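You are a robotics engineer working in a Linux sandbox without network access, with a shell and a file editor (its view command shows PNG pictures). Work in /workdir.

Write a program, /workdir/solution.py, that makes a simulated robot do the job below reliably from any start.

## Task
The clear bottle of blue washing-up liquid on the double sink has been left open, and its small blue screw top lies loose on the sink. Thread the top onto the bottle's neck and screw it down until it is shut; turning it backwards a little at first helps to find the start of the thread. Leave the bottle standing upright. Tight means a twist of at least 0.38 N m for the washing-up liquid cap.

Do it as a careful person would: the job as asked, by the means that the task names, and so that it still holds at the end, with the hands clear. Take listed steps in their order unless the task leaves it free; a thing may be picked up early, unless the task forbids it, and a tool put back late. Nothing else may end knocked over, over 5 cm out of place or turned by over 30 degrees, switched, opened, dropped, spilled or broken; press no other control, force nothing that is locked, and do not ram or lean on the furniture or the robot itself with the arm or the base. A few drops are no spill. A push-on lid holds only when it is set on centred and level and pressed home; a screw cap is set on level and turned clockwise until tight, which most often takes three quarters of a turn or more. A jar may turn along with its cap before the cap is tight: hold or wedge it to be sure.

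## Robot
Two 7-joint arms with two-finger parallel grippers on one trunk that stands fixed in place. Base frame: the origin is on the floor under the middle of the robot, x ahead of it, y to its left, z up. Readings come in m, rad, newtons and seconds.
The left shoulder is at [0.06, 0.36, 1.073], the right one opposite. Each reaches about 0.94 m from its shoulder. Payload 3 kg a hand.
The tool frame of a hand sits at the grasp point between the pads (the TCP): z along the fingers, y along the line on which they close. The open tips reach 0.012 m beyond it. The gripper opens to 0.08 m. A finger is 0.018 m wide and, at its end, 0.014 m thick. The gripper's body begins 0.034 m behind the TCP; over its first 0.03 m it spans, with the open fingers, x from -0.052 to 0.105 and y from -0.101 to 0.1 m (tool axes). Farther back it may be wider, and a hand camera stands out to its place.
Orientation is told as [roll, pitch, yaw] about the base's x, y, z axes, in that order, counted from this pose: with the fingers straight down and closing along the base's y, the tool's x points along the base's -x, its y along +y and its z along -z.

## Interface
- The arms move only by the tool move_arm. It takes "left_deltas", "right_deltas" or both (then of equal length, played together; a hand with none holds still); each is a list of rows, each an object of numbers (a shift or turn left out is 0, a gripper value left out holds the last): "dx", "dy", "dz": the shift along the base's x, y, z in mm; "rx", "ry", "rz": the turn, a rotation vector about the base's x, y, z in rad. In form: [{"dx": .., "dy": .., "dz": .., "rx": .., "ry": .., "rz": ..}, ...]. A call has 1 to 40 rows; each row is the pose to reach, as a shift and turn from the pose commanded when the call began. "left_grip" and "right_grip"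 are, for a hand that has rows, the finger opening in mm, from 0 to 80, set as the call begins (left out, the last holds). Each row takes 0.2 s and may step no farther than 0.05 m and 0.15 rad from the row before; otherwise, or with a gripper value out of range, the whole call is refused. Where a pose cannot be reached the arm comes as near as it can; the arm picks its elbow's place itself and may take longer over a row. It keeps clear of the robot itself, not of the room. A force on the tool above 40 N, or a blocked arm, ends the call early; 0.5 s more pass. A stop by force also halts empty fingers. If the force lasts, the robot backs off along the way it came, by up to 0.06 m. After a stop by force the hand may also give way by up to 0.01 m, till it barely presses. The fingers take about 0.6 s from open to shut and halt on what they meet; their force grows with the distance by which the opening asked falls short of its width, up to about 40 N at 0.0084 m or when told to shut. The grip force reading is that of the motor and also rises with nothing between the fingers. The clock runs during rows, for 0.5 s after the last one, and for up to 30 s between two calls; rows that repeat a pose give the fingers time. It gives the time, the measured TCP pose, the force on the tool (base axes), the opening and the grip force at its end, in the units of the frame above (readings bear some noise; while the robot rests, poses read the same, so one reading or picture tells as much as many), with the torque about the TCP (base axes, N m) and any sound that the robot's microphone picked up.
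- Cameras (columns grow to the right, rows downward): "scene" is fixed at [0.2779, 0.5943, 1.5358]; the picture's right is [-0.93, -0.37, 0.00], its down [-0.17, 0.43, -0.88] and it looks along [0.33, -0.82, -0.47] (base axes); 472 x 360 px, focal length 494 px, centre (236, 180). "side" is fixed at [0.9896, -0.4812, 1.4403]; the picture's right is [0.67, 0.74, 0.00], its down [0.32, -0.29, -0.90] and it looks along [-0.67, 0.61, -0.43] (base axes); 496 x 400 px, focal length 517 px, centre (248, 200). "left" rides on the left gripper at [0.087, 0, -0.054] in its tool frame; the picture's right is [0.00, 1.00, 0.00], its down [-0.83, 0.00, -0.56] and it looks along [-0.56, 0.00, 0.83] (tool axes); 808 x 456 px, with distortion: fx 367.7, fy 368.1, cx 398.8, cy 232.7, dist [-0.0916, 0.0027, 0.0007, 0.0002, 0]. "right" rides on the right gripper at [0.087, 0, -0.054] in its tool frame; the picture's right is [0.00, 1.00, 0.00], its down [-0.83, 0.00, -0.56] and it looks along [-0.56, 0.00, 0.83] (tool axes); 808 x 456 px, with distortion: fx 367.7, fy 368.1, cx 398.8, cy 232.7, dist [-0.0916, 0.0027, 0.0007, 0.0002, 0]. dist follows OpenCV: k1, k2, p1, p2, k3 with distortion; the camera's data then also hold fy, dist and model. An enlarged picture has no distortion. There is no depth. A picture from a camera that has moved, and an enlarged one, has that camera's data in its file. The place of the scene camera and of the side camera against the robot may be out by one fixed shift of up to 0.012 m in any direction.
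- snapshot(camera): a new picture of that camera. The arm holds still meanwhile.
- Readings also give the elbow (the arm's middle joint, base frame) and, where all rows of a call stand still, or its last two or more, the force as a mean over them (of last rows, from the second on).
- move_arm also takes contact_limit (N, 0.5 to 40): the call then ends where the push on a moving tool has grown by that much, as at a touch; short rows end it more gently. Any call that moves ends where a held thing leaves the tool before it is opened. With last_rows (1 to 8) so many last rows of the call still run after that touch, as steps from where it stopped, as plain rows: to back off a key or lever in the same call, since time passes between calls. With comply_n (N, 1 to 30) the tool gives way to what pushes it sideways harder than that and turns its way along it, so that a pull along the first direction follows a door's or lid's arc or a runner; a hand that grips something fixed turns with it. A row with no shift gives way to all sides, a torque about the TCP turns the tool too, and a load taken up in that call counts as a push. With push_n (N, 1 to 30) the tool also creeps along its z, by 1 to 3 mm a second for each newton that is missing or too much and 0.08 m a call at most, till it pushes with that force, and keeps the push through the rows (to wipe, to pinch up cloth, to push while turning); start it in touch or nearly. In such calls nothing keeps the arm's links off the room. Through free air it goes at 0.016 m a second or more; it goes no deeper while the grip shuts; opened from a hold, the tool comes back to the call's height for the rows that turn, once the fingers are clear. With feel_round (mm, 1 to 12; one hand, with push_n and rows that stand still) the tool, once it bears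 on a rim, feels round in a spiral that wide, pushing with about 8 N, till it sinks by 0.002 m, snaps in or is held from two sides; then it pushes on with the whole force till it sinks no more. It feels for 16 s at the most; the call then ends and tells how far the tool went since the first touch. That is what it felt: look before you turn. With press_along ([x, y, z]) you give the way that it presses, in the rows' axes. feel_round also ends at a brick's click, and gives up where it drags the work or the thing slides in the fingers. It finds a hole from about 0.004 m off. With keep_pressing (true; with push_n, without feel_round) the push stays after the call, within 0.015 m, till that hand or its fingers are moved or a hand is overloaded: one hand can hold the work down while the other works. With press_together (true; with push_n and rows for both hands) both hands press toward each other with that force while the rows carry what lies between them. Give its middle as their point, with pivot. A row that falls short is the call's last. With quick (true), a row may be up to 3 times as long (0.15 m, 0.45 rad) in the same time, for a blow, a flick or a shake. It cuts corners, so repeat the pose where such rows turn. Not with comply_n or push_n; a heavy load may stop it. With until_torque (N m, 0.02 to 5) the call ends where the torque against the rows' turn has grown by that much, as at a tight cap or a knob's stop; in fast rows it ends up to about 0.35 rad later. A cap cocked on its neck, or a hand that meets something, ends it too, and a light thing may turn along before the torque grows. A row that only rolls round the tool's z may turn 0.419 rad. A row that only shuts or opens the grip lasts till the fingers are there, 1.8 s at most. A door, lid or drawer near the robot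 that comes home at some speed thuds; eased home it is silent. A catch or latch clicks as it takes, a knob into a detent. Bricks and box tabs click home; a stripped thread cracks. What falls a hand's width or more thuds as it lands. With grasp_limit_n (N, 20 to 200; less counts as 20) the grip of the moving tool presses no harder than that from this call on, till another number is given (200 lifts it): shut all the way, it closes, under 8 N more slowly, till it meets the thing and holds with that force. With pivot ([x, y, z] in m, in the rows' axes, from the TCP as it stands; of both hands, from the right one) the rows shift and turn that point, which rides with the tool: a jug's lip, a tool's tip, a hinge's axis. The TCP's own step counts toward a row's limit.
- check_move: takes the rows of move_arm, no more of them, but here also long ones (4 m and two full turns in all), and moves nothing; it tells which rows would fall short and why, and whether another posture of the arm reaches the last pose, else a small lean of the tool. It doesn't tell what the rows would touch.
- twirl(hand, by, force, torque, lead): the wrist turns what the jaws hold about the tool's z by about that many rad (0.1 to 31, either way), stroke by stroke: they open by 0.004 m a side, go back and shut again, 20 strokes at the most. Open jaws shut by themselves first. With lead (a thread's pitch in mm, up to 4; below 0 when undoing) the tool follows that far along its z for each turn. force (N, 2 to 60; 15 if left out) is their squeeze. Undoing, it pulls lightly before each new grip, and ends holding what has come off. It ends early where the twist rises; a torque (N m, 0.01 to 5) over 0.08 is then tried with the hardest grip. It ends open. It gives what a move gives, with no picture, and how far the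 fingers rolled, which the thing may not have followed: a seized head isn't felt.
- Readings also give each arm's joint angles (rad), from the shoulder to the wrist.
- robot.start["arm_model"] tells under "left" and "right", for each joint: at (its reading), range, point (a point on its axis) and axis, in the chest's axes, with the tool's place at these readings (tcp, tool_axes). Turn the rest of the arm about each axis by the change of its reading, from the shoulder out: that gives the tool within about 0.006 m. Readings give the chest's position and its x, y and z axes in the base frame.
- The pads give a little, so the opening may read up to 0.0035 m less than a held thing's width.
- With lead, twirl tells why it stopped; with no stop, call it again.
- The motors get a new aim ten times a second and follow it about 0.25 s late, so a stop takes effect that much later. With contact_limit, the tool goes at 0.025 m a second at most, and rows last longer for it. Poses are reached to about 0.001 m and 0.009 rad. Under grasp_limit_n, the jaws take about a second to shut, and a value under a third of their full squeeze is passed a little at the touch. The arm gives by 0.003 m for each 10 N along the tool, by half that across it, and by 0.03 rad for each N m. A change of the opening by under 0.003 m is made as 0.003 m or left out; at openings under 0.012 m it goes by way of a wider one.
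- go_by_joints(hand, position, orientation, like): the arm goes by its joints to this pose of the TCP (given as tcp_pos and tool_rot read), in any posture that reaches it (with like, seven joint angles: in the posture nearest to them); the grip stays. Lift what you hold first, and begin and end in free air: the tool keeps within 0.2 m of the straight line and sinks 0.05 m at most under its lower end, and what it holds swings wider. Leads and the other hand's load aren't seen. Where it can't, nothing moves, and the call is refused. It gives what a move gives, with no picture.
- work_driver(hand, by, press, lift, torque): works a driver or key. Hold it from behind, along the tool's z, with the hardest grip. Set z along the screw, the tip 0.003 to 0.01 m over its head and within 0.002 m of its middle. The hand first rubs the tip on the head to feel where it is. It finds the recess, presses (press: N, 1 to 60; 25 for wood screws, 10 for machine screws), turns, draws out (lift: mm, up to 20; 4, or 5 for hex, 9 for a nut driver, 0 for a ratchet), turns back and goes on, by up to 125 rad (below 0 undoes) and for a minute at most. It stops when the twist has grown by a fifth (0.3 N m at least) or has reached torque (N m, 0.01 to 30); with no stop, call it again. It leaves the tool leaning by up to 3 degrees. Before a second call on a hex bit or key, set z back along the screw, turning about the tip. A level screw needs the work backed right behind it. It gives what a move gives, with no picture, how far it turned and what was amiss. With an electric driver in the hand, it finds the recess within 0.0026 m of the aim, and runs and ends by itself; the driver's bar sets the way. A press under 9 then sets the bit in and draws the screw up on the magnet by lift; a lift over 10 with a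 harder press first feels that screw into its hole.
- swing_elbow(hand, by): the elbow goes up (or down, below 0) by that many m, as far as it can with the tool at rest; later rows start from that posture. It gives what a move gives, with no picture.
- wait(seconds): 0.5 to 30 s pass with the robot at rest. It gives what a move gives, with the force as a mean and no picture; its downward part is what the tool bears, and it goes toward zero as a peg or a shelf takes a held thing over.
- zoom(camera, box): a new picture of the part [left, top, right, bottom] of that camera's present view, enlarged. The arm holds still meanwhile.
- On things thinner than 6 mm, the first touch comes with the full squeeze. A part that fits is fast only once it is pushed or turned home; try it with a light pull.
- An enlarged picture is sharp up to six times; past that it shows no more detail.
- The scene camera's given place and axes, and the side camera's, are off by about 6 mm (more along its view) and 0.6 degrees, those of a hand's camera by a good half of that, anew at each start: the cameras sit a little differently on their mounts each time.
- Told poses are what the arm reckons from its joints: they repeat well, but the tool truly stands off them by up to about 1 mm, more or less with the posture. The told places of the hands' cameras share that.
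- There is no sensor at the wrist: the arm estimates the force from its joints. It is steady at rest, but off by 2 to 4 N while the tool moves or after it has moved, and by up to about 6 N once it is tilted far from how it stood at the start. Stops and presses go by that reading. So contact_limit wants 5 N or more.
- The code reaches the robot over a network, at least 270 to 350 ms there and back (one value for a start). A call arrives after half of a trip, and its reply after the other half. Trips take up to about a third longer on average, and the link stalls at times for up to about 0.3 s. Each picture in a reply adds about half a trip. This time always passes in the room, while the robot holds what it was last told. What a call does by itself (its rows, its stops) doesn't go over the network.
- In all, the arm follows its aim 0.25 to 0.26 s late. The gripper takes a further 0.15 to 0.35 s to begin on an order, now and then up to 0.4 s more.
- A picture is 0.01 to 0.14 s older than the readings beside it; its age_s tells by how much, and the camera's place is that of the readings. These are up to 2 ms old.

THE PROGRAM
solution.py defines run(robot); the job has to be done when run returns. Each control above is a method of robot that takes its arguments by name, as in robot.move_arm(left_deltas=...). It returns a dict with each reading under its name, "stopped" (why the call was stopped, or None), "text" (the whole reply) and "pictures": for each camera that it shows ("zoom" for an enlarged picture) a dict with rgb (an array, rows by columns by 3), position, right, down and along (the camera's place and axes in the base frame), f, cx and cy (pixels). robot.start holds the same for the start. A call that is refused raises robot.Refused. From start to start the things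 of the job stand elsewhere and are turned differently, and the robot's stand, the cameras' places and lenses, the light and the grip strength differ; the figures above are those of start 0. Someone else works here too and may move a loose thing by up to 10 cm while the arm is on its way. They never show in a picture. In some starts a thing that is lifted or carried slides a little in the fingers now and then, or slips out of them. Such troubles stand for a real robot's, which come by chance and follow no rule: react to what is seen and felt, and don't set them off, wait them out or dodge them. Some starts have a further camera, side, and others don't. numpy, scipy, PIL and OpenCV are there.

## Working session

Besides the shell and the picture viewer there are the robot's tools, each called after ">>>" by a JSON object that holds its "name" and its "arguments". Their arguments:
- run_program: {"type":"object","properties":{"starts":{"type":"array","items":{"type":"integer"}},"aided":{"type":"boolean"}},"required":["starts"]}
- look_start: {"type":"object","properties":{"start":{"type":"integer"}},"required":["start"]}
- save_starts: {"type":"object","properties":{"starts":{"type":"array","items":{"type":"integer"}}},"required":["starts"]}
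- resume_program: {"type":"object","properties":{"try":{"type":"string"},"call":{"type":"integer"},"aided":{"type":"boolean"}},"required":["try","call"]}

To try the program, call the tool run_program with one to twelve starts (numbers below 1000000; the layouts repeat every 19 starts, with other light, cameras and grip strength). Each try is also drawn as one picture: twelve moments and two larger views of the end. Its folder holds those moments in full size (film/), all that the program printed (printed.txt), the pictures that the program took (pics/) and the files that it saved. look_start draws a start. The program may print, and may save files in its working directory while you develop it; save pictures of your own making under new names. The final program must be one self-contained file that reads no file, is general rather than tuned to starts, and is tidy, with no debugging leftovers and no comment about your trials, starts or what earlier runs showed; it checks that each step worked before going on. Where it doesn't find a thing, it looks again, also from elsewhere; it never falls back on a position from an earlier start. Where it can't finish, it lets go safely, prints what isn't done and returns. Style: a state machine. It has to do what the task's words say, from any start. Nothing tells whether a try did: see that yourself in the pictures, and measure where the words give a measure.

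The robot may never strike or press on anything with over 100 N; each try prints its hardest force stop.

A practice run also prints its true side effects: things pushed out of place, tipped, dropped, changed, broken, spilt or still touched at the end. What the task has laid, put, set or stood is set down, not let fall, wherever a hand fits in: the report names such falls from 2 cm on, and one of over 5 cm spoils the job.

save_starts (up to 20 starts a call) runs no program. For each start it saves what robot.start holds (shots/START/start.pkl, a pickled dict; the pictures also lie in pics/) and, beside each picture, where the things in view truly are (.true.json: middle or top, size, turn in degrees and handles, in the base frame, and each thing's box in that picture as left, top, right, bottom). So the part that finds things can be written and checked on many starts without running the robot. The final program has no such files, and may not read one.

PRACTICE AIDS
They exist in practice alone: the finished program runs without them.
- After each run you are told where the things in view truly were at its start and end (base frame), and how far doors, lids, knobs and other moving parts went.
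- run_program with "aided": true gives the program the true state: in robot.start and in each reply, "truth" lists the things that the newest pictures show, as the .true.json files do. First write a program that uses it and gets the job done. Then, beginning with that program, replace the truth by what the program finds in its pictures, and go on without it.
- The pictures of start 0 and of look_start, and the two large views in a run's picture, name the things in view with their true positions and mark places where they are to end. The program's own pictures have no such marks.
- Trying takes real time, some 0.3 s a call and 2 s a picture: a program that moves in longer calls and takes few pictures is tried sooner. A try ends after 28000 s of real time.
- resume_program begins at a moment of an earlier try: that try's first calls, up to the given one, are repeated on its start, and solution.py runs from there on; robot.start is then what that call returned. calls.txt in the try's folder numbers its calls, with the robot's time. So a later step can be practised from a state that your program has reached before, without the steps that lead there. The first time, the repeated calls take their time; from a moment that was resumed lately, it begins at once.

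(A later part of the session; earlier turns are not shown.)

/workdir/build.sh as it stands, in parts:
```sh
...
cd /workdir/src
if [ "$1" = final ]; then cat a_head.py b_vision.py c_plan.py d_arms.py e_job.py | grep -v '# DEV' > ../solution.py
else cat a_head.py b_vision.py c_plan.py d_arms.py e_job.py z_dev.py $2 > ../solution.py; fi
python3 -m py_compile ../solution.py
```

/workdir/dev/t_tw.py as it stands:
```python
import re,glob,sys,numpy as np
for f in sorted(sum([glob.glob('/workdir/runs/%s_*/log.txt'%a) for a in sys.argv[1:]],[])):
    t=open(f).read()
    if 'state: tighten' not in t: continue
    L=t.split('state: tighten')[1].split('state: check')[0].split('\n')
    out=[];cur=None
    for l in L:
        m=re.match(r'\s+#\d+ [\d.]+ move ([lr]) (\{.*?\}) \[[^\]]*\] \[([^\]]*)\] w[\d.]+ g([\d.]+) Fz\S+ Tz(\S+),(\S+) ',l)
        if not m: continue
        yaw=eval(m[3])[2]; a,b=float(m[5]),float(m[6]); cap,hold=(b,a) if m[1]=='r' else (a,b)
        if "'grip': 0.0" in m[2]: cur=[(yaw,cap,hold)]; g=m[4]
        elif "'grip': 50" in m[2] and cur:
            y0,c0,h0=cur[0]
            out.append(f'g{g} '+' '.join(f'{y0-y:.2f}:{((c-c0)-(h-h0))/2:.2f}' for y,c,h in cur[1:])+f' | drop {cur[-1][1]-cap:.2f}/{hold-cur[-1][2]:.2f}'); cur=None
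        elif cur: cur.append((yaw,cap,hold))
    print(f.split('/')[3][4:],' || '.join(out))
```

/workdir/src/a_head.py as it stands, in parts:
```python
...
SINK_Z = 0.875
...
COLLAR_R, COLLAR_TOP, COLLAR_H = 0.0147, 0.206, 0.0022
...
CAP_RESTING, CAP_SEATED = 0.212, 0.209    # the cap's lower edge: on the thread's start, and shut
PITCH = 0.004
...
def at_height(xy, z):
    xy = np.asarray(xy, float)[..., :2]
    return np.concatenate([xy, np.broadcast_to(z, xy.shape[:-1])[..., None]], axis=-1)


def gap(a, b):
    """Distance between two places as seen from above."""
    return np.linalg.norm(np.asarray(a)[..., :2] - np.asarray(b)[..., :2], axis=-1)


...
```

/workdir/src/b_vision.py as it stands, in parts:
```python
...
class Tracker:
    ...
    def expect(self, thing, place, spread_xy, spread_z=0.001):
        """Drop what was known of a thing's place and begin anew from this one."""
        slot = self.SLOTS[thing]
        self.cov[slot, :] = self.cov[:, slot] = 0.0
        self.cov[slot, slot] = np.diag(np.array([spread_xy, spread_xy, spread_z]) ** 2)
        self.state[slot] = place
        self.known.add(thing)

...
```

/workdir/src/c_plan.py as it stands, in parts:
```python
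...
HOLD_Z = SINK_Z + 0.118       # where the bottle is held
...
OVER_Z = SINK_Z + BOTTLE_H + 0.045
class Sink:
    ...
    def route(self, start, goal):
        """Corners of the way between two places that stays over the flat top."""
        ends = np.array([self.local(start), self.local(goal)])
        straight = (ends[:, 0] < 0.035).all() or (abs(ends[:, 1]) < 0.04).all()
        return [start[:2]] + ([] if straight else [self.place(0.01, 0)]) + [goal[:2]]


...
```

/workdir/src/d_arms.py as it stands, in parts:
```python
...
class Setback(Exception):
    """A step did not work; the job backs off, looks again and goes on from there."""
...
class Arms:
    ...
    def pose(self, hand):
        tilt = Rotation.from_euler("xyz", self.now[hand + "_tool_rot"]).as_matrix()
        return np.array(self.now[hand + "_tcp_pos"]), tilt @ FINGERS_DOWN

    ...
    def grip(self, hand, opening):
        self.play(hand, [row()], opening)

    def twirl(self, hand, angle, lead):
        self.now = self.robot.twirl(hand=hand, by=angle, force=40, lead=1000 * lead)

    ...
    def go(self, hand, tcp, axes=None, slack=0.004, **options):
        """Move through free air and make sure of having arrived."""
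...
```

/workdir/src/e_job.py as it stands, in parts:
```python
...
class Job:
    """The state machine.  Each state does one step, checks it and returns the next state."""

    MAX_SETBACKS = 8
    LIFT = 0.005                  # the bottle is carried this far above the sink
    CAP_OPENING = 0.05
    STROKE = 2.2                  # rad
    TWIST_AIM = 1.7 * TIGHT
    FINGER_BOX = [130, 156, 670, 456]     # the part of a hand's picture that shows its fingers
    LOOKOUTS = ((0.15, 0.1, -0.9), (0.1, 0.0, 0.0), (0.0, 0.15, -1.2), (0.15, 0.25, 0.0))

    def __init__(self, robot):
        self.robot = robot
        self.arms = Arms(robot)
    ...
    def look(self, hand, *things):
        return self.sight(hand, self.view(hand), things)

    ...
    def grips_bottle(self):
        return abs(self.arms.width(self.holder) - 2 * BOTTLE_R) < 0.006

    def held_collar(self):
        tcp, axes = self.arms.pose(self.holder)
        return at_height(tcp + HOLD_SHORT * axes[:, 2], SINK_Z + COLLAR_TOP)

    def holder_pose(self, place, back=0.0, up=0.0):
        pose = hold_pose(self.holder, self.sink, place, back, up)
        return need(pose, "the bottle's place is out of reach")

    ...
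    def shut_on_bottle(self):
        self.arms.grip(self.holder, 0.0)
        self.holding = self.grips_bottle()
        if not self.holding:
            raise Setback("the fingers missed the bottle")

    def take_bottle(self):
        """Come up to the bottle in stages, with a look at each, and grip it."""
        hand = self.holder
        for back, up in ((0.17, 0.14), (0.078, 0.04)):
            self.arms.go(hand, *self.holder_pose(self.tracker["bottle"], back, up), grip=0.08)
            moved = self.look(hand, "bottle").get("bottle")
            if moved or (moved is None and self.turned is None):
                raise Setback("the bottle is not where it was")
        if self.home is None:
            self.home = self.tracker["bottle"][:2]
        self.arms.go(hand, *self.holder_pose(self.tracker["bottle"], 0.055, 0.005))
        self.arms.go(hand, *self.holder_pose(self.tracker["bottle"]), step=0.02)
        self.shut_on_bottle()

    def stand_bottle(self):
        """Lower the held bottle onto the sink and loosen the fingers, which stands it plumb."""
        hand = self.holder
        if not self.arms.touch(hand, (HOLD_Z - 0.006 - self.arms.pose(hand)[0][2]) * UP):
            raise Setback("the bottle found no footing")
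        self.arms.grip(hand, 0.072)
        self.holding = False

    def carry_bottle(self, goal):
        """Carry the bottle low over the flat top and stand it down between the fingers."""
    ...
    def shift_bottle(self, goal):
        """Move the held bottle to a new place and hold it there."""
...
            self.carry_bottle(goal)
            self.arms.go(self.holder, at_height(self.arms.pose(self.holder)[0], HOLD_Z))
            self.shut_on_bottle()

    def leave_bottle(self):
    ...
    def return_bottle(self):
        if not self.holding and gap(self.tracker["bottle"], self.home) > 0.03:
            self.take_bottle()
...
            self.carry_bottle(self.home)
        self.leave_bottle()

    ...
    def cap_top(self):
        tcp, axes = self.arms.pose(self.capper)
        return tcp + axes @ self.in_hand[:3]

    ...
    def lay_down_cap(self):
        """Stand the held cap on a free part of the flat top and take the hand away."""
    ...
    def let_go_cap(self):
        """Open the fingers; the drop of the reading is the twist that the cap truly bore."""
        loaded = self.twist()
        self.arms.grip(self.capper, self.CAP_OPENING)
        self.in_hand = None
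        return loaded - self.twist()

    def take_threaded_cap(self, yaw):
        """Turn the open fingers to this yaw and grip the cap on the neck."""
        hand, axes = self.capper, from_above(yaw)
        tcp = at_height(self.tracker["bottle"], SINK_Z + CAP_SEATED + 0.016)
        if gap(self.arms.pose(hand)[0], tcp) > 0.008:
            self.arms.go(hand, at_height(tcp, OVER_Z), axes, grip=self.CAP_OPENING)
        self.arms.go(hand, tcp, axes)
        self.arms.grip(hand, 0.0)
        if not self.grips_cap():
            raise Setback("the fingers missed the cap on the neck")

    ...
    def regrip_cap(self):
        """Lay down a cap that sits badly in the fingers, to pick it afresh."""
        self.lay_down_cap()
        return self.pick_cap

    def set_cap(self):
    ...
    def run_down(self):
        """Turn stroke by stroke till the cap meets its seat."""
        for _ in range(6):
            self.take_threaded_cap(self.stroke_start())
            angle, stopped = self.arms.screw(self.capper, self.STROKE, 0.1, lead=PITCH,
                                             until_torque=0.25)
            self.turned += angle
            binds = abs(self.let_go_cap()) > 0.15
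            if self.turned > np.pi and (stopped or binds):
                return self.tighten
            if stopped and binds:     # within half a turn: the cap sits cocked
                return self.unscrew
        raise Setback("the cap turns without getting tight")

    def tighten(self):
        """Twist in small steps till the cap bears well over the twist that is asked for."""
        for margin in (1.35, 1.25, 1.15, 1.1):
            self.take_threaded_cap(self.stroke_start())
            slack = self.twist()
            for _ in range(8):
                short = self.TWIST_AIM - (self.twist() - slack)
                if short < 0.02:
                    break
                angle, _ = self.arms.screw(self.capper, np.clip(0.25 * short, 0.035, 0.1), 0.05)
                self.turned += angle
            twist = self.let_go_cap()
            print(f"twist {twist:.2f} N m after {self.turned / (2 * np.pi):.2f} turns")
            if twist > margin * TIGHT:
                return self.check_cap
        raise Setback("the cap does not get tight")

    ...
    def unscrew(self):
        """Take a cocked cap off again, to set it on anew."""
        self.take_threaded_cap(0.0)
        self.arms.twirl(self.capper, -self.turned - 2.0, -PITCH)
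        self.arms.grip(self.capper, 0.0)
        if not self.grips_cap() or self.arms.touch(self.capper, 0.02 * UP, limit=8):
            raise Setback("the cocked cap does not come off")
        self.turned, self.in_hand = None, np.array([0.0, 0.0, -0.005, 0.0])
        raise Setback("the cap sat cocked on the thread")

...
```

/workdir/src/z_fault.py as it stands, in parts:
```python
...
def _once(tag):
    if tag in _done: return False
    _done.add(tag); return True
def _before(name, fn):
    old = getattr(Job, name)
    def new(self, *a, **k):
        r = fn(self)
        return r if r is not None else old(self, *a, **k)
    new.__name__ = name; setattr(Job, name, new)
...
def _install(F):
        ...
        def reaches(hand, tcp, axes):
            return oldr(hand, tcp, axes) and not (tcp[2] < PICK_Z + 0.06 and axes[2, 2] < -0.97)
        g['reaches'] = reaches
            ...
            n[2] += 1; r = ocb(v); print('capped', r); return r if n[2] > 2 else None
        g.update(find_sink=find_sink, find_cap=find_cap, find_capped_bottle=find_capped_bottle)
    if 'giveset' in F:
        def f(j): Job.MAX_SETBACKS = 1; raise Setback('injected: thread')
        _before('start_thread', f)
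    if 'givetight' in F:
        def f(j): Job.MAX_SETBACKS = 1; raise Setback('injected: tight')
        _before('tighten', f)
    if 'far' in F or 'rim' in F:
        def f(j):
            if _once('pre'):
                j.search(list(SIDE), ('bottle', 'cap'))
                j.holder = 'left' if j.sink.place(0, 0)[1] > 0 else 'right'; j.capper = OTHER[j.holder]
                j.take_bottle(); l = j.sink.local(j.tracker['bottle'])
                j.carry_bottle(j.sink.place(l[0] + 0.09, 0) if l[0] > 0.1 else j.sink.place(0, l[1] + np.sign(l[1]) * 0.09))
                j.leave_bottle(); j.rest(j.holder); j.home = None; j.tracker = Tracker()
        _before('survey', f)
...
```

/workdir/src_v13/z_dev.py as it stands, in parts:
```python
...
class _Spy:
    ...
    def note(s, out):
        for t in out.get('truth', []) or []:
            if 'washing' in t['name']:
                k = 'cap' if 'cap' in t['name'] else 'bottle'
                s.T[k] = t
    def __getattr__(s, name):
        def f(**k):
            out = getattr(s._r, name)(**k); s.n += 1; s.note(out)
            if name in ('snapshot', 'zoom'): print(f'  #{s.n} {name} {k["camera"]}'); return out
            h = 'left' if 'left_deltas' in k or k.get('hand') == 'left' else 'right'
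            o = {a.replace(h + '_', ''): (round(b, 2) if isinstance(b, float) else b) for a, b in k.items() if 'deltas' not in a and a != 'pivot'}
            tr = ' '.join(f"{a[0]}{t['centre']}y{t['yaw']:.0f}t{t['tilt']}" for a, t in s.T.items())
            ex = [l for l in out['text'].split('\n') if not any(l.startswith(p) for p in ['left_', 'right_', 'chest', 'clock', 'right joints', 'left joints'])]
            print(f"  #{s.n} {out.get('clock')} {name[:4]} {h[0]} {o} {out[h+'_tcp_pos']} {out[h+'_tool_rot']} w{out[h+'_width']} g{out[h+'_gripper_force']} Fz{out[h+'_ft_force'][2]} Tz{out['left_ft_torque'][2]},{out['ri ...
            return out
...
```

```bash
cd /workdir && grep "^state" runs/015_start6/log.txt | head -14 | tr '\n' ' '; echo; sed -n '/state: pick_cap/,$p' runs/015_start6/log.txt | head -60 | cut -c1-220; du -sh runs/015_start6
```

```text
state: locate_sink state: survey state: make_room state: pick_cap state: bring_bottle state: regrip_cap state: pick_cap state: bring_bottle state: regrip_cap state: pick_cap state: bring_bottle state: regrip_cap state: pick_cap state: bring_bottle 
state: pick_cap
  #35 68.7 move r {'grip': 50.0} [0.7003,-0.0291,1.1449] [0.005,-0.297,0.473] w0.0499 g0.1 Fz0.4 Tz-0.02,0.2 | b[0.832,-0.033,0.987]y-170t0 c[0.7,-0.03,0.885]y180t0
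  #36 snapshot right
     saw bottle by right [ 0.8362 -0.0327  1.0797] est [ 0.8333 -0.0333  1.081 ] err [ 1.3 -0.3] nis 0.3 moved False [ 0.36  0.27  1.   -0.  ] [-0.2 -0.9  0.1  2.4  1.1 -2.8]
     saw cap by right [ 0.699  -0.03    0.8985] est [ 0.7004 -0.03    0.895 ] err [0.4 0. ] nis 0.4 moved False [0.61 1.   0.  ] [-0.4 -0.9  0.3  2.2  1.6 -3.4]
  #37 71.3 move r {'grip': 50.0} [0.7003,-0.0315,1.01] [-0.003,-0.3,0.477] w0.0499 g0.1 Fz1.8 Tz0.0,0.25 | b[0.832,-0.033,0.987]y-170t0 c[0.7,-0.03,0.885]y180t0
  #38 snapshot right
     saw cap by right [ 0.7005 -0.031   0.897 ] est [ 0.7007 -0.0302  0.8952] err [ 0.7 -0.2] nis 0.9 moved False [0.58 1.   0.  ] [-0.  -1.4  0.5  0.9  0.3 -4.1]
  #39 73.2 move r {'grip': 50.0} [0.7009,-0.0294,0.9345] [-0.005,-0.3,0.477] w0.0499 g0.0 Fz1.8 Tz-0.04,0.14 | b[0.832,-0.033,0.987]y-170t0 c[0.7,-0.03,0.885]y180t0
  #40 snapshot right
     saw cap by right [ 0.701  -0.031   0.8955] est [ 0.7009 -0.0304  0.8952] err [ 0.9 -0.4] nis 0.5 moved False [0.57 1.   0.  ] [ 0.3 -1.5  0.6  0.5 -0.8 -5.1]
  #41 75.2 move r {} [0.7009,-0.0315,0.8988] [0.002,-0.302,0.475] w0.0499 g0.0 Fz0.4 Tz-0.06,0.16 | b[0.832,-0.033,0.987]y-170t0 c[0.7,-0.03,0.885]y180t0
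  #42 76.8 move r {'contact_limit': 8} [0.7005,-0.0297,0.8918] [0.002,-0.302,0.475] w0.0499 g0.0 Fz0.9 Tz-0.03,0.17 | b[0.832,-0.033,0.987]y-170t0 c[0.7,-0.03,0.885]y180t0
  #43 78.3 move r {'grip': 0.0} [0.7006,-0.0297,0.8922] [0.002,-0.302,0.475] w0.0286 g34.9 Fz0.9 Tz-0.03,0.14 | b[0.832,-0.033,0.987]y-170t0 c[0.7,-0.03,0.885]y-180t0
  #44 79.9 move r {} [0.7006,-0.0293,0.9415] [0.002,-0.302,0.475] w0.0286 g34.9 Fz-0.3 Tz-0.03,0.15 | b[0.832,-0.033,0.987]y-170t0 c[0.699,-0.029,0.935]y-180t0
  #45 82.3 move r {} [0.7006,-0.0304,1.1459] [0.003,-0.302,0.475] w0.0286 g35.1 Fz-1.8 Tz-0.04,0.28 | b[0.832,-0.033,0.987]y-170t0 c[0.7,-0.03,1.139]y-180t0
state: bring_bottle
  #46 85.7 move r {} [0.6024,-0.2341,1.1443] [0.006,-0.004,1.597] w0.0286 g34.8 Fz-0.2 Tz-0.02,0.18 | b[0.832,-0.033,0.987]y-170t0 c[0.602,-0.236,1.138]y-117t17
  #47 zoom right
     held [-0.001  -0.0002 -0.003   0.2919] share 0.87 true [ 0.0019  0.0005 -0.0037]
state: regrip_cap
  #48 90.7 move r {} [0.6025,-0.0335,1.1418] [-0.004,-0.29,0.01] w0.0286 g35.0 Fz0.7 Tz0.01,0.08 | b[0.832,-0.033,0.987]y-170t0 c[0.601,-0.033,1.135]y153t1
  #49 93.3 move r {} [0.6015,-0.0335,0.9067] [-0.005,-0.291,0.002] w0.0286 g35.2 Fz2.2 Tz-0.04,0.18 | b[0.832,-0.033,0.987]y-170t0 c[0.6,-0.033,0.9]y153t1
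  #50 96.4 move r {'contact_limit': 6} [0.6019,-0.0338,0.8917] [-0.003,-0.295,0.0] w0.0286 g35.1 Fz1.7 Tz-0.01,0.15 | b[0.832,-0.033,0.987]y-170t0 c[0.6,-0.033,0.885]y153t0 stopped in row 11 (right hand): the force on th
  #51 97.8 move r {'grip': 50.0} [0.6019,-0.0337,0.8917] [-0.003,-0.295,0.0] w0.0494 g0.1 Fz1.1 Tz0.0,0.13 | b[0.832,-0.033,0.987]y-170t0 c[0.6,-0.033,0.885]y153t0
  #52 99.3 move r {} [0.601,-0.0341,0.9413] [-0.003,-0.295,0.0] w0.0494 g0.2 Fz-0.7 Tz-0.01,0.19 | b[0.832,-0.033,0.987]y-170t0 c[0.6,-0.033,0.885]y153t0
  #53 101.7 move r {} [0.6022,-0.0333,1.1451] [-0.007,-0.288,-0.005] w0.0494 g0.0 Fz0.2 Tz-0.04,0.08 | b[0.832,-0.033,0.987]y-170t0 c[0.6,-0.033,0.885]y153t0
state: pick_cap
  #54 103.7 move r {'grip': 50.0} [0.6016,-0.0344,1.1453] [0.001,-0.3,0.545] w0.0494 g0.1 Fz0.5 Tz-0.02,0.16 | b[0.832,-0.033,0.987]y-170t0 c[0.6,-0.033,0.885]y153t0
  #55 snapshot right
     saw cap by right [ 0.5996 -0.0337  0.8987] est [ 0.6011 -0.0331  0.8946] err [ 1.1 -0.1] nis 0.4 moved False [0.59 0.98 0.  ] [ 0.2 -1.5  0.7  0.4 -0.8 -5.3]
  #56 106.4 move r {'grip': 50.0} [0.6018,-0.033,1.0093] [0.002,-0.3,0.541] w0.0494 g0.0 Fz1.2 Tz-0.02,0.15 | b[0.832,-0.033,0.987]y-170t0 c[0.6,-0.033,0.885]y153t0
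  #57 snapshot right
     saw cap by right [ 0.6013 -0.0332  0.8955] est [ 0.6014 -0.033   0.8947] err [ 1.4 -0. ] nis 0.2 moved False [0.61 1.   0.  ] [ 0.2 -1.6  0.8  0.1 -0.9 -5.5]
  #58 108.3 move r {'grip': 50.0} [0.6009,-0.0323,0.9346] [0.0,-0.3,0.541] w0.0494 g0.1 Fz2.2 Tz0.07,0.25 | b[0.832,-0.033,0.987]y-170t0 c[0.6,-0.033,0.885]y153t0
  #59 snapshot right
     saw cap by right [ 0.6011 -0.0336  0.8951] est [ 0.6014 -0.0332  0.8948] err [ 1.4 -0.2] nis 0.1 moved False [0.57 1.   0.  ] [ 0.2 -1.7  0.9  0.1 -1.  -5.7]
  #60 110.2 move r {} [0.6015,-0.0337,0.8996] [0.0,-0.299,0.541] w0.0494 g0.1 Fz-0.1 Tz0.09,0.27 | b[0.832,-0.033,0.987]y-170t0 c[0.6,-0.033,0.885]y153t0
  #61 112.0 move r {'contact_limit': 8} [0.6015,-0.0337,0.8919] [0.0,-0.3,0.541] w0.0494 g0.0 Fz0.7 Tz0.08,0.1 | b[0.832,-0.033,0.987]y-170t0 c[0.6,-0.033,0.885]y153t0
  #62 113.9 move r {'grip': 0.0} [0.6015,-0.0337,0.8921] [0.0,-0.3,0.541] w0.0289 g34.9 Fz0.7 Tz0.08,0.09 | b[0.832,-0.033,0.987]y-170t0 c[0.601,-0.033,0.885]y153t0
  #63 115.5 move r {} [0.6016,-0.0334,0.9418] [0.0,-0.3,0.543] w0.0289 g34.5 Fz-0.4 Tz0.02,0.01 | b[0.832,-0.033,0.987]y-170t0 c[0.601,-0.033,0.935]y153t0
  #64 117.9 move r {} [0.6015,-0.0334,1.1455] [0.001,-0.298,0.541] w0.0289 g34.7 Fz-0.1 Tz0.0,0.13 | b[0.832,-0.033,0.987]y-170t0 c[0.601,-0.033,1.138]y153t0
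state: bring_bottle
  #65 121.1 move r {} [0.602,-0.2341,1.1445] [0.004,-0.005,1.598] w0.0289 g34.6 Fz-0.6 Tz0.07,0.03 | b[0.832,-0.033,0.987]y-170t0 c[0.602,-0.236,1.138]y-148t17
  #66 zoom right
     held [-0.0016 -0.0002 -0.0024  0.2887] share 0.90 true [ 0.0019  0.0001 -0.0035]
state: regrip_cap
  #67 126.0 move r {} [0.6012,-0.0335,1.1423] [-0.007,-0.288,0.01] w0.0289 g34.8 Fz0.7 Tz-0.08,0.19 | b[0.832,-0.033,0.987]y-170t0 c[0.601,-0.033,1.135]y122t1
  #68 128.6 move r {} [0.6009,-0.034,0.9064] [0.003,-0.288,-0.003] w0.0289 g34.7 Fz0.2 Tz-0.02,0.07 | b[0.832,-0.033,0.987]y-170t0 c[0.6,-0.034,0.9]y122t1
  #69 131.4 move r {'contact_limit': 6} [0.6015,-0.0337,0.8921] [0.003,-0.288,-0.003] w0.0289 g35.2 Fz2.9 Tz-0.02,0.23 | b[0.832,-0.033,0.987]y-170t0 c[0.601,-0.033,0.885]y122t1 stopped in row 10 (right hand): the force 
  #70 132.8 move r {'grip': 50.0} [0.6015,-0.0337,0.8921] [0.003,-0.288,-0.003] w0.0499 g0.0 Fz2.7 Tz-0.02,0.24 | b[0.832,-0.033,0.987]y-170t0 c[0.601,-0.033,0.885]y122t0
  #71 134.4 move r {} [0.6015,-0.0339,0.942] [0.003,-0.286,-0.003] w0.0499 g0.0 Fz-1.0 Tz-0.03,0.02 | b[0.832,-0.033,0.987]y-170t0 c[0.601,-0.033,0.885]y122t0
  #72 136.8 move r {} [0.6008,-0.0342,1.1449] [0.003,-0.286,-0.002] w0.0499 g0.1 Fz-0.3 Tz-0.02,0.21 | b[0.832,-0.033,0.987]y-170t0 c[0.601,-0.033,0.885]y122t0
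state: pick_cap
  #73 138.8 move r {'grip': 50.0} [0.6026,-0.0335,1.1452] [-0.002,-0.305,0.543] w0.0499 g0.2 Fz0.2 Tz-0.09,0.19 | b[0.832,-0.033,0.987]y-170t0 c[0.601,-0.033,0.885]y122t0
  #74 snapshot right
     saw cap by right [ 0.6006 -0.0341  0.8983] est [ 0.6018 -0.0334  0.8945] err [ 0.8 -0.4] nis 0.2 moved False [0.58 0.96 0.  ] [ 0.2 -1.7  1.   0.  -1.  -5.8]
  #75 141.4 move r {'grip': 50.0} [0.6017,-0.0341,1.0088] [-0.002,-0.304,0.539] w0.0499 g0.0 Fz2.4 Tz-0.03,0.12 | b[0.832,-0.033,0.987]y-170t0 c[0.601,-0.033,0.885]y122t0
  #76 snapshot right
     saw cap by right [ 0.6012 -0.0341  0.8956] est [ 0.6018 -0.0336  0.8946] err [ 0.8 -0.6] nis 0.1 moved False [0.61 1.   0.  ] [ 0.2 -1.7  1.   0.  -1.1 -5.9]
544M	runs/015_start6
```

```bash
cd /workdir && sed -n '/state: start_thread/,/state: put_back/p' runs/015_start7/log.txt | cut -c1-250; python3 dev/t_tw.py 015; grep -c feel_round runs/015_*/log.txt
```

```text
state: start_thread
  #63 109.9 move r {'push_n': 5,'until_torque': 0.15} [0.6493,0.0198,1.1012] [-0.003,0.002,1.66] w0.0288 g29.2 Fz0.0 Tz0.04,-0.11 | b[0.648,0.019,0.988]y-179t1 c[0.649,0.02,1.097]y-85t1 stopped in row 4 (right hand): the torque grew by the amount ask
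  #64 115.7 move r {'push_n': 5,'until_torque': 0.3} [0.6481,0.0202,1.0995] [-0.009,0.004,-0.536] w0.0288 g29.5 Fz5.5 Tz0.01,0.15 | b[0.648,0.019,0.988]y-180t0 c[0.648,0.019,1.095]y149t0
  #65 117.6 move r {'contact_limit': 6} [0.6482,0.0197,1.1017] [-0.007,0.004,-0.534] w0.0288 g29.3 Fz-2.2 Tz0.06,0.28 | b[0.648,0.019,0.99]y-180t0 c[0.648,0.019,1.097]y149t0 stopped in row 6 (right hand): the force on the tool changed by as much as w
  #66 119.0 move r {'grip': 50.0} [0.6484,0.0197,1.1017] [0.0,0.005,-0.539] w0.0496 g0.0 Fz0.0 Tz0.09,0.25 | b[0.648,0.019,0.99]y-180t0 c[0.648,0.019,1.097]y149t0
state: run_down
  #67 124.5 move r {} [0.6487,0.0208,1.0993] [-0.002,0.0,1.597] w0.0496 g0.0 Fz0.3 Tz0.11,0.1 | b[0.648,0.019,0.989]y-180t0 c[0.648,0.019,1.097]y149t0
  #68 126.4 move r {'grip': 0.0} [0.6486,0.0208,1.1001] [-0.002,0.0,1.597] w0.029 g29.0 Fz0.0 Tz0.11,0.03 | b[0.648,0.019,0.989]y-180t0 c[0.648,0.019,1.097]y149t0
  #69 131.5 move r {'until_torque': 0.25} [0.6491,0.0199,1.0991] [-0.004,-0.002,0.326] w0.029 g29.1 Fz0.2 Tz0.06,0.11 | b[0.648,0.019,0.989]y-180t0 c[0.648,0.019,1.096]y76t0 stopped in row 14 (right hand): the torque grew by the amount asked; the com
  #70 132.9 move r {'grip': 50.0} [0.6492,0.0198,1.0991] [-0.004,-0.002,0.325] w0.05 g0.1 Fz0.3 Tz0.03,0.11 | b[0.648,0.019,0.989]y-180t0 c[0.648,0.019,1.096]y76t0
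state: tighten
  #71 136.5 move r {} [0.6488,0.0202,1.0999] [0.0,0.003,1.593] w0.05 g0.1 Fz1.2 Tz0.03,0.13 | b[0.648,0.019,0.989]y-180t0 c[0.648,0.019,1.096]y76t0
  #72 138.4 move r {'grip': 0.0} [0.649,0.0202,1.0999] [0.002,0.003,1.599] w0.0292 g29.0 Fz-0.5 Tz0.01,0.01 | b[0.648,0.019,0.989]y-180t0 c[0.648,0.019,1.096]y76t0
  #73 139.8 move r {} [0.6487,0.0202,1.0999] [0.001,0.004,1.496] w0.0292 g28.9 Fz0.0 Tz-0.02,-0.05 | b[0.648,0.019,0.989]y-180t0 c[0.648,0.019,1.096]y70t0
  #74 141.2 move r {} [0.6487,0.0199,1.0999] [0.0,0.004,1.398] w0.0292 g28.9 Fz0.9 Tz0.0,0.07 | b[0.648,0.019,0.989]y-180t0 c[0.648,0.019,1.096]y64t0
  #75 142.6 move r {} [0.6486,0.02,1.0998] [0.0,0.003,1.297] w0.0292 g29.4 Fz-0.4 Tz0.0,0.11 | b[0.648,0.019,0.989]y-180t0 c[0.648,0.019,1.096]y59t0
  #76 144.1 move r {} [0.6486,0.02,1.0997] [0.0,0.003,1.199] w0.0292 g29.0 Fz-0.7 Tz-0.01,0.08 | b[0.648,0.019,0.989]y-180t0 c[0.648,0.019,1.096]y53t0
  #77 145.5 move r {} [0.6486,0.0199,1.0997] [0.0,0.003,1.101] w0.0292 g28.9 Fz0.5 Tz0.01,0.17 | b[0.648,0.019,0.989]y-180t0 c[0.648,0.019,1.096]y47t0
  #78 146.9 move r {} [0.6486,0.02,1.0996] [0.0,0.002,1.002] w0.0292 g28.9 Fz0.8 Tz0.01,0.19 | b[0.648,0.019,0.989]y-180t0 c[0.648,0.019,1.096]y42t0
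  #79 148.3 move r {} [0.6487,0.0199,1.0996] [0.0,0.001,0.897] w0.0292 g28.8 Fz-0.1 Tz0.04,0.06 | b[0.648,0.019,0.989]y-180t0 c[0.648,0.019,1.096]y36t0
  #80 149.7 move r {} [0.6487,0.02,1.0995] [0.0,0.002,0.801] w0.0292 g28.9 Fz1.1 Tz0.0,0.03 | b[0.648,0.019,0.989]y-180t0 c[0.648,0.019,1.095]y30t0
  #81 150.9 move r {'grip': 50.0} [0.6486,0.0199,1.1005] [0.0,0.002,0.801] w0.05 g0.1 Fz0.1 Tz0.03,0.02 | b[0.648,0.019,0.989]y-180t0 c[0.648,0.019,1.095]y30t0
twist 0.02 N m after 0.68 turns
  #82 153.5 move r {} [0.649,0.02,1.1] [-0.002,-0.004,1.595] w0.05 g0.1 Fz0.5 Tz-0.03,0.09 | b[0.648,0.019,0.989]y-180t0 c[0.648,0.019,1.095]y30t0
  #83 155.4 move r {'grip': 0.0} [0.6486,0.02,1.1] [0.0,-0.004,1.594] w0.0288 g28.8 Fz0.7 Tz-0.1,0.06 | b[0.648,0.019,0.989]y-180t0 c[0.648,0.019,1.095]y30t0
  #84 156.8 move r {} [0.6487,0.0201,1.1] [0.002,-0.002,1.503] w0.0288 g29.5 Fz-0.2 Tz-0.42,0.4 | b[0.648,0.019,0.989]y-180t0 c[0.648,0.019,1.095]y25t0
  #85 158.0 move r {} [0.6488,0.02,1.0999] [0.002,-0.004,1.424] w0.0288 g28.8 Fz1.3 Tz-0.59,0.43 | b[0.648,0.019,0.989]y180t0 c[0.648,0.019,1.095]y21t0
  #86 159.3 move r {} [0.6487,0.0198,1.1] [0.002,-0.004,1.376] w0.0288 g29.3 Fz1.2 Tz-0.62,0.44 | b[0.648,0.019,0.989]y180t0 c[0.648,0.019,1.095]y18t0
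  #87 160.3 move r {} [0.6486,0.0199,1.0999] [0.002,-0.002,1.326] w0.0288 g28.9 Fz1.6 Tz-0.7,0.54 | b[0.648,0.019,0.989]y180t0 c[0.648,0.019,1.095]y15t0
  #88 161.3 move r {} [0.649,0.0199,1.0998] [0.004,-0.002,1.297] w0.0288 g28.2 Fz0.0 Tz-0.78,0.7 | b[0.648,0.019,0.989]y180t0 c[0.649,0.019,1.095]y13t0
  #89 162.7 move r {'grip': 50.0} [0.6492,0.0195,1.0999] [0.003,-0.002,1.278] w0.0498 g0.1 Fz-0.9 Tz-0.05,0.12 | b[0.648,0.019,0.989]y-180t0 c[0.648,0.019,1.095]y14t0
twist 0.66 N m after 0.73 turns
state: check_cap
  #90 164.3 move r {} [0.6491,0.0196,1.1449] [0.003,-0.002,1.278] w0.0498 g0.1 Fz-0.5 Tz-0.03,0.0 | b[0.648,0.019,0.989]y-180t0 c[0.648,0.019,1.095]y14t0
  #91 zoom right
collar at [0.6476 0.0189 1.083 ]
state: put_back
start10 g43.9 0.09:0.26 0.18:0.34 0.25:0.49 0.29:0.54 0.32:0.56 0.36:0.54 0.39:0.52 0.43:0.50 | drop 0.68/0.60
start12 g30.6 0.09:0.33 0.17:0.43 0.22:0.53 0.25:0.56 0.28:0.54 0.32:0.68 | drop 0.60/0.71
start14 g35.5 0.09:0.35 0.15:0.41 0.21:0.54 0.25:0.61 0.28:0.61 0.32:0.57 0.35:0.57 0.38:0.60 | drop 0.60/0.62
start2 g30.3 0.09:0.28 0.18:0.43 0.23:0.49 0.27:0.55 0.30:0.46 0.34:0.52 0.38:0.50 0.42:0.53 | drop 0.54/0.72
start3 g32.1 0.08:0.43 0.14:0.57 0.17:0.70 | drop 0.55/0.59
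start4 g35.0 0.09:0.28 0.18:0.41 0.23:0.51 0.27:0.51 0.30:0.54 0.35:0.53 0.38:0.60 0.41:0.53 | drop 0.41/0.56 || g35.2 0.08:0.58 0.11:0.67 | drop 0.59/0.70
start5 g35.0 0.09:0.33 0.16:0.44 0.21:0.55 0.24:0.58 0.28:0.62 0.31:0.54 0.35:0.58 0.39:0.38 | drop 0.48/0.27 || g34.7 0.08:0.57 0.11:0.63 | drop 0.73/0.75
start7 g29.0 0.10:-0.02 0.20:0.04 0.30:0.06 0.40:0.05 0.50:0.08 0.60:0.09 0.70:0.01 0.80:0.01 | drop 0.01/0.03 || g28.8 0.09:0.33 0.17:0.43 0.22:0.45 0.27:0.54 0.30:0.66 | drop 0.58/0.73
start8 g32.4 0.08:0.26 0.18:0.36 0.24:0.59 0.28:0.59 0.32:0.55 0.36:0.47 0.40:0.41 0.46:0.35 | drop 0.39/0.42 || g32.2 0.09:0.52 0.12:0.69 | drop 0.59/0.59
start9 g45.2 0.04:-0.36 | drop -0.26/-0.19
runs/015_start10/log.txt:0
runs/015_start12/log.txt:0
runs/015_start14/log.txt:0
runs/015_start2/log.txt:0
runs/015_start22/log.txt:0
runs/015_start3/log.txt:0
runs/015_start4/log.txt:0
runs/015_start5/log.txt:0
runs/015_start6/log.txt:0
runs/015_start7/log.txt:0
runs/015_start8/log.txt:0
runs/015_start9/log.txt:0
```

```bash
cd /workdir && rm -rf runs/015_start6/pics; for s in 8 5; do sed -n '/state: tighten/,/state: put_back/p' runs/015_start$s/log.txt | cut -c1-200; done; grep -il "crack" runs/*/log.txt
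```

```text
state: tighten
  #54 109.1 move r {} [0.6498,0.0189,1.1] [0.002,-0.002,1.597] w0.05 g0.0 Fz1.3 Tz-0.05,0.0 | b[0.649,0.019,0.993]y76t0 c[0.65,0.02,1.1]y24t0
  #55 111.0 move r {'grip': 0.0} [0.6497,0.019,1.1] [0.0,-0.002,1.595] w0.0292 g32.4 Fz1.3 Tz-0.08,0.0 | b[0.65,0.019,0.993]y76t0 c[0.65,0.02,1.1]y24t0
  #56 112.5 move r {} [0.6494,0.0193,1.0998] [0.001,0.0,1.512] w0.0292 g31.8 Fz1.3 Tz-0.26,0.33 | b[0.649,0.019,0.993]y76t1 c[0.649,0.02,1.099]y19t1
  #57 113.7 move r {} [0.6493,0.0191,1.1] [0.002,0.0,1.417] w0.0292 g32.0 Fz0.5 Tz-0.41,0.39 | b[0.649,0.019,0.994]y76t1 c[0.649,0.02,1.1]y14t1
  #58 115.2 move r {} [0.649,0.0188,1.1] [0.002,0.0,1.351] w0.0292 g33.0 Fz0.2 Tz-0.69,0.58 | b[0.649,0.019,0.994]y76t1 c[0.649,0.02,1.1]y10t1
  #59 116.2 move r {} [0.6489,0.0188,1.0996] [0.002,-0.002,1.311] w0.0292 g32.0 Fz0.0 Tz-0.7,0.57 | b[0.648,0.019,0.993]y76t1 c[0.649,0.02,1.099]y9t1
  #60 117.3 move r {} [0.6488,0.0187,1.0997] [0.002,-0.002,1.279] w0.0292 g31.4 Fz-0.3 Tz-0.62,0.55 | b[0.649,0.019,0.993]y76t1 c[0.649,0.02,1.099]y9t1
  #61 118.4 move r {} [0.6489,0.0191,1.0997] [0.002,-0.001,1.235] w0.0292 g32.0 Fz-0.7 Tz-0.55,0.46 | b[0.648,0.019,0.993]y76t1 c[0.649,0.02,1.099]y9t1
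  #62 119.5 move r {} [0.6489,0.0191,1.0996] [0.002,-0.002,1.196] w0.0292 g31.6 Fz-0.8 Tz-0.45,0.44 | b[0.649,0.019,0.993]y76t1 c[0.649,0.02,1.099]y9t1
  #63 120.8 move r {} [0.6491,0.0191,1.0996] [0.002,-0.002,1.135] w0.0289 g31.2 Fz0.2 Tz-0.44,0.35 | b[0.649,0.019,0.993]y76t1 c[0.649,0.02,1.099]y9t1
  #64 122.3 move r {'grip': 50.0} [0.6493,0.0188,1.0998] [0.002,-0.003,1.115] w0.05 g0.0 Fz0.6 Tz-0.02,-0.04 | b[0.649,0.019,0.994]y76t0 c[0.65,0.02,1.1]y9t0
twist 0.41 N m after 0.77 turns
  #65 124.3 move r {} [0.651,0.0182,1.1007] [0.0,-0.002,1.606] w0.05 g0.1 Fz1.2 Tz-0.01,-0.13 | b[0.649,0.019,0.993]y76t0 c[0.65,0.02,1.099]y9t0
  #66 126.3 move r {'grip': 0.0} [0.6501,0.0189,1.1003] [0.001,-0.002,1.604] w0.0289 g32.2 Fz1.4 Tz0.05,-0.11 | b[0.649,0.019,0.993]y76t1 c[0.65,0.02,1.099]y10t1
  #67 127.8 move r {} [0.6499,0.0185,1.1001] [0.002,-0.002,1.513] w0.0286 g31.9 Fz1.2 Tz-0.41,0.46 | b[0.649,0.019,0.993]y75t1 c[0.65,0.02,1.099]y8t1
  #68 128.8 move r {} [0.6499,0.0188,1.1] [0.002,0.002,1.485] w0.0286 g30.8 Fz1.3 Tz-0.66,0.55 | b[0.649,0.02,0.993]y75t1 c[0.65,0.021,1.099]y8t1
  #69 130.3 move r {'grip': 50.0} [0.6508,0.0189,1.0999] [0.002,0.0,1.468] w0.0496 g0.0 Fz0.7 Tz-0.07,-0.04 | b[0.649,0.019,0.993]y76t1 c[0.649,0.02,1.099]y9t1
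twist 0.59 N m after 0.79 turns
state: check_cap
  #70 131.9 move r {} [0.6505,0.0187,1.1457] [0.002,0.0,1.468] w0.0496 g0.1 Fz0.9 Tz-0.07,-0.12 | b[0.649,0.019,0.993]y76t1 c[0.649,0.02,1.099]y9t1
  #71 zoom right
collar at [0.6495 0.0199 1.0851]
state: put_back
state: tighten
  #76 143.9 move r {} [0.6809,-0.0328,1.1003] [0.002,0.002,1.602] w0.05 g0.2 Fz0.6 Tz-0.55,-0.06 | b[0.681,-0.033,0.989]y-180t0 c[0.68,-0.033,1.095]y24t0
  #77 146.1 move r {'grip': 0.0} [0.6808,-0.0328,1.1004] [0.002,0.002,1.602] w0.029 g35.0 Fz0.7 Tz-0.56,-0.09 | b[0.681,-0.033,0.989]y-180t0 c[0.681,-0.032,1.095]y24t0
  #78 147.6 move r {} [0.6805,-0.0328,1.1004] [0.002,0.002,1.512] w0.029 g34.3 Fz0.9 Tz-0.87,0.27 | b[0.681,-0.033,0.989]y180t0 c[0.681,-0.032,1.095]y19t0
  #79 148.8 move r {} [0.6804,-0.0328,1.1004] [0.0,0.002,1.439] w0.029 g34.9 Fz0.3 Tz-0.97,0.39 | b[0.681,-0.033,0.989]y179t0 c[0.681,-0.032,1.095]y15t0
  #80 150.1 move r {} [0.6805,-0.0328,1.1002] [0.0,0.002,1.389] w0.029 g34.7 Fz1.1 Tz-1.04,0.54 | b[0.681,-0.033,0.989]y179t0 c[0.68,-0.032,1.095]y12t0
  #81 151.2 move r {} [0.6805,-0.0327,1.1002] [0.0,0.002,1.358] w0.029 g35.0 Fz1.5 Tz-1.11,0.52 | b[0.681,-0.033,0.989]y179t0 c[0.68,-0.032,1.095]y10t0
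  #82 152.2 move r {} [0.6805,-0.0326,1.1001] [-0.001,0.0,1.325] w0.029 g34.7 Fz1.7 Tz-1.09,0.62 | b[0.681,-0.033,0.989]y179t0 c[0.68,-0.032,1.095]y10t0
  #83 153.3 move r {} [0.6804,-0.0324,1.1001] [-0.002,0.0,1.288] w0.029 g35.2 Fz0.7 Tz-1.0,0.55 | b[0.681,-0.033,0.989]y179t0 c[0.68,-0.032,1.095]y9t0
  #84 154.3 move r {} [0.6804,-0.0324,1.1001] [-0.003,-0.002,1.257] w0.029 g36.0 Fz0.9 Tz-1.09,0.54 | b[0.681,-0.033,0.989]y179t0 c[0.68,-0.032,1.095]y9t0
  #85 155.4 move r {} [0.6807,-0.0323,1.1003] [0.0,0.0,1.216] w0.029 g35.1 Fz0.5 Tz-0.78,0.45 | b[0.681,-0.033,0.989]y179t0 c[0.681,-0.032,1.095]y9t0
  #86 156.8 move r {'grip': 50.0} [0.6807,-0.0325,1.1002] [0.002,0.0,1.199] w0.05 g0.0 Fz0.3 Tz-0.51,-0.03 | b[0.681,-0.033,0.989]y-180t0 c[0.68,-0.033,1.095]y10t0
twist 0.38 N m after 0.76 turns
  #87 158.7 move r {} [0.6813,-0.0333,1.1002] [0.002,0.002,1.599] w0.05 g0.0 Fz-1.7 Tz-0.52,0.05 | b[0.681,-0.033,0.989]y-180t0 c[0.68,-0.032,1.095]y10t0
  #88 160.6 move r {'grip': 0.0} [0.6808,-0.0328,1.1003] [0.002,0.002,1.599] w0.0288 g34.7 Fz-0.2 Tz-0.59,0.02 | b[0.681,-0.033,0.989]y-180t0 c[0.681,-0.032,1.095]y10t0
  #89 162.1 move r {} [0.6809,-0.0332,1.1] [0.001,0.004,1.518] w0.0285 g35.2 Fz-1.2 Tz-1.1,0.64 | b[0.681,-0.033,0.989]y179t0 c[0.681,-0.032,1.095]y9t0
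  #90 163.2 move r {} [0.6808,-0.0334,1.1003] [0.002,0.001,1.485] w0.0285 g34.8 Fz-1.7 Tz-1.21,0.66 | b[0.681,-0.033,0.989]y179t0 c[0.681,-0.032,1.095]y7t0
  #91 164.6 move r {'grip': 50.0} [0.6817,-0.0328,1.0997] [0.002,0.001,1.468] w0.0495 g0.1 Fz-2.5 Tz-0.46,-0.07 | b[0.681,-0.033,0.989]y-180t0 c[0.68,-0.033,1.095]y9t0
twist 0.74 N m after 0.78 turns
state: check_cap
  #92 166.2 move r {} [0.6813,-0.0328,1.1447] [0.002,0.001,1.468] w0.0495 g0.1 Fz-0.2 Tz-0.44,-0.08 | b[0.681,-0.033,0.989]y-180t0 c[0.681,-0.032,1.095]y9t0
  #93 zoom right
collar at [ 0.6807 -0.0326  1.0821]
state: put_back
```

View /workdir/runs/015_start10/film.png

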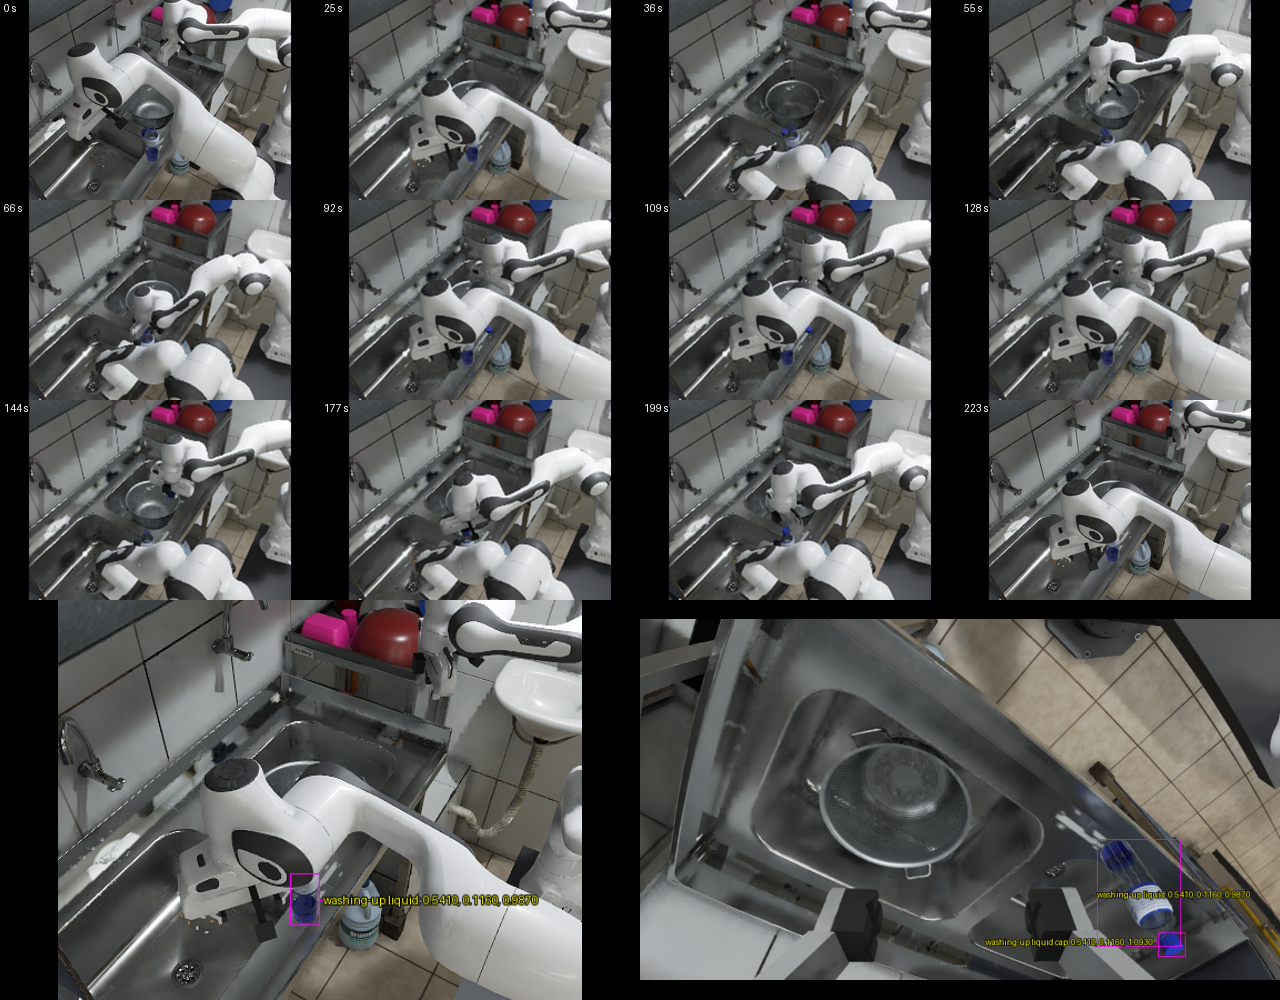

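```bash
cd /workdir && python3 - <<'EOF'
def sub(f,a,b,n=1):
    s=open('src/'+f).read(); assert s.count(a)==n,(f,a,s.count(a))
    open('src/'+f,'w').write(s.replace(a,b))
f='e_job.py'
sub(f,'''    """The state machine.  Each state does one step, checks it and returns the next state."""
''','''    """The state machine.  Each state does one step, checks it and returns the next state.

    Every way back to an earlier state leads through a setback, and these are counted.
    """
''')
sub(f,'''        self.lay_down_cap()
        return self.pick_cap
''','''        self.lay_down_cap()
        raise Setback("the cap sat badly in the fingers")
''')
sub(f,'(HOLD_Z - 0.006 - self','(HOLD_Z - 0.015 - self')
sub(f,'''        hand = self.holder
        here = self.held_collar()
        self.arms.go(hand, at_height(self.arms.pose(hand)[0], HOLD_Z + self.LIFT), step=0.004)
        for corner in self.sink.route(here, goal)[1:]:
            self.arms.go(hand, *self.holder_pose(corner, up=self.LIFT), step=0.018)
            if not self.grips_bottle():
                raise Setback("the bottle slipped out of the fingers")
''','''        hand, here = self.holder, self.held_collar()
        if gap(here, goal) > 0.012:
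            self.arms.go(hand, at_height(self.arms.pose(hand)[0], HOLD_Z + self.LIFT), step=0.004)
            for corner in self.sink.route(here, goal)[1:]:
                self.arms.go(hand, *self.holder_pose(corner, up=self.LIFT), step=0.018)
                if not self.grips_bottle():
                    raise Setback("the bottle slipped out of the fingers")
''')
sub(f,'''        """Move the held bottle to a new place and hold it there."""
        if gap(self.held_collar(), goal) > 0.012:
            self.carry_bottle(goal)
            self.arms.go(self.holder, at_height(self.arms.pose(self.holder)[0], HOLD_Z))
            self.shut_on_bottle()
''','''        """Stand the held bottle at this place and hold it there."""
        self.carry_bottle(goal)
        self.arms.go(self.holder, at_height(self.arms.pose(self.holder)[0], HOLD_Z))
        self.shut_on_bottle()
''')
sub(f,'''        if self.holding and gap(self.held_collar(), self.home) > 0.012:
''','''        if self.holding:
''')
sub(f,'''        tcp = at_height(self.tracker["bottle"], SINK_Z + CAP_SEATED + 0.016)
        if gap(self.arms.pose(hand)[0], tcp) > 0.008:
            self.arms.go(hand, at_height(tcp, OVER_Z), axes, grip=self.CAP_OPENING)
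        self.arms.go(hand, tcp, axes)
''','''        if gap(self.arms.pose(hand)[0], self.tracker["bottle"]) > 0.008:
            above = at_height(self.tracker["bottle"], OVER_Z)
            self.arms.go(hand, above, axes, grip=self.CAP_OPENING)
            self.look(hand, "bottle")
        self.arms.go(hand, at_height(self.tracker["bottle"], SINK_Z + CAP_SEATED + 0.016), axes)
''')
sub(f,'''            if stopped and binds:     # within half a turn: the cap sits cocked
                return self.unscrew
        raise Setback("the cap turns without getting tight")
''','''            if stopped and binds:     # within half a turn: the cap sits cocked
                break
        return self.unscrew
''')
sub(f,'for margin in (1.35, 1.25, 1.15, 1.1):','for margin in (1.35, 1.35, 1.35, 1.25, 1.15, 1.1):')
sub(f,'''        """Take a cocked cap off again, to set it on anew."""''','''        """Take a cap that does not run true off again, to set it on anew."""''')
sub(f,'self.arms.twirl(self.capper, -self.turned - 2.0, -PITCH)','self.arms.twirl(self.capper, -2.5 * np.pi, -PITCH)')
sub(f,'"the cocked cap does not come off"','"the cap does not come off again"')
sub(f,'"the cap sat cocked on the thread"','"the cap did not run true on the thread"')
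sub('z_dev.py','''            out = getattr(s._r, name)(**k); s.n += 1; s.note(out)
''','''            if s.n > 260: raise SystemExit('dev call cap')
            out = getattr(s._r, name)(**k); s.n += 1; s.note(out)
''')
sub('z_fault.py','return oldr(hand, tcp, axes) and not (','return oldr(hand, tcp, axes) and not (tcp[0] > 0.64 and ')
sub('z_fault.py','''    if 'far' in F or''','''    if 'tightonce' in F:
        def f(j):
            if _once('to'): raise Setback('injected: tight')
        _before('tighten', f)
    if 'lostbottle' in F:
        def f(j):
            if _once('lb'): j.arms.grip(j.holder, 0.08); raise Setback('injected: bottle let go')
        _before('run_down', f)
    if 'falsecatch' in F:
        def f(j):
            if _once('fc'):
                j.turned = 0.0; j.tracker.expect("bottle", at_height(j.cap_top(), SINK_Z + COLLAR_TOP), 0.002); j.let_go_cap(); return j.run_down
        _before('start_thread', f)
    if 'far' in F or''')
EOF
cat > /tmp/sel.py <<'EOF'
BATCH='b'
FAULTS=['lean','bottleslip','unscrew','tightonce','lostbottle','falsecatch','regrip','rim']
EOF
cat /tmp/sel.py src/z_fault.py > src/z_sel.py; ./build.sh dev z_sel.py
```

```text
(no output)
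```

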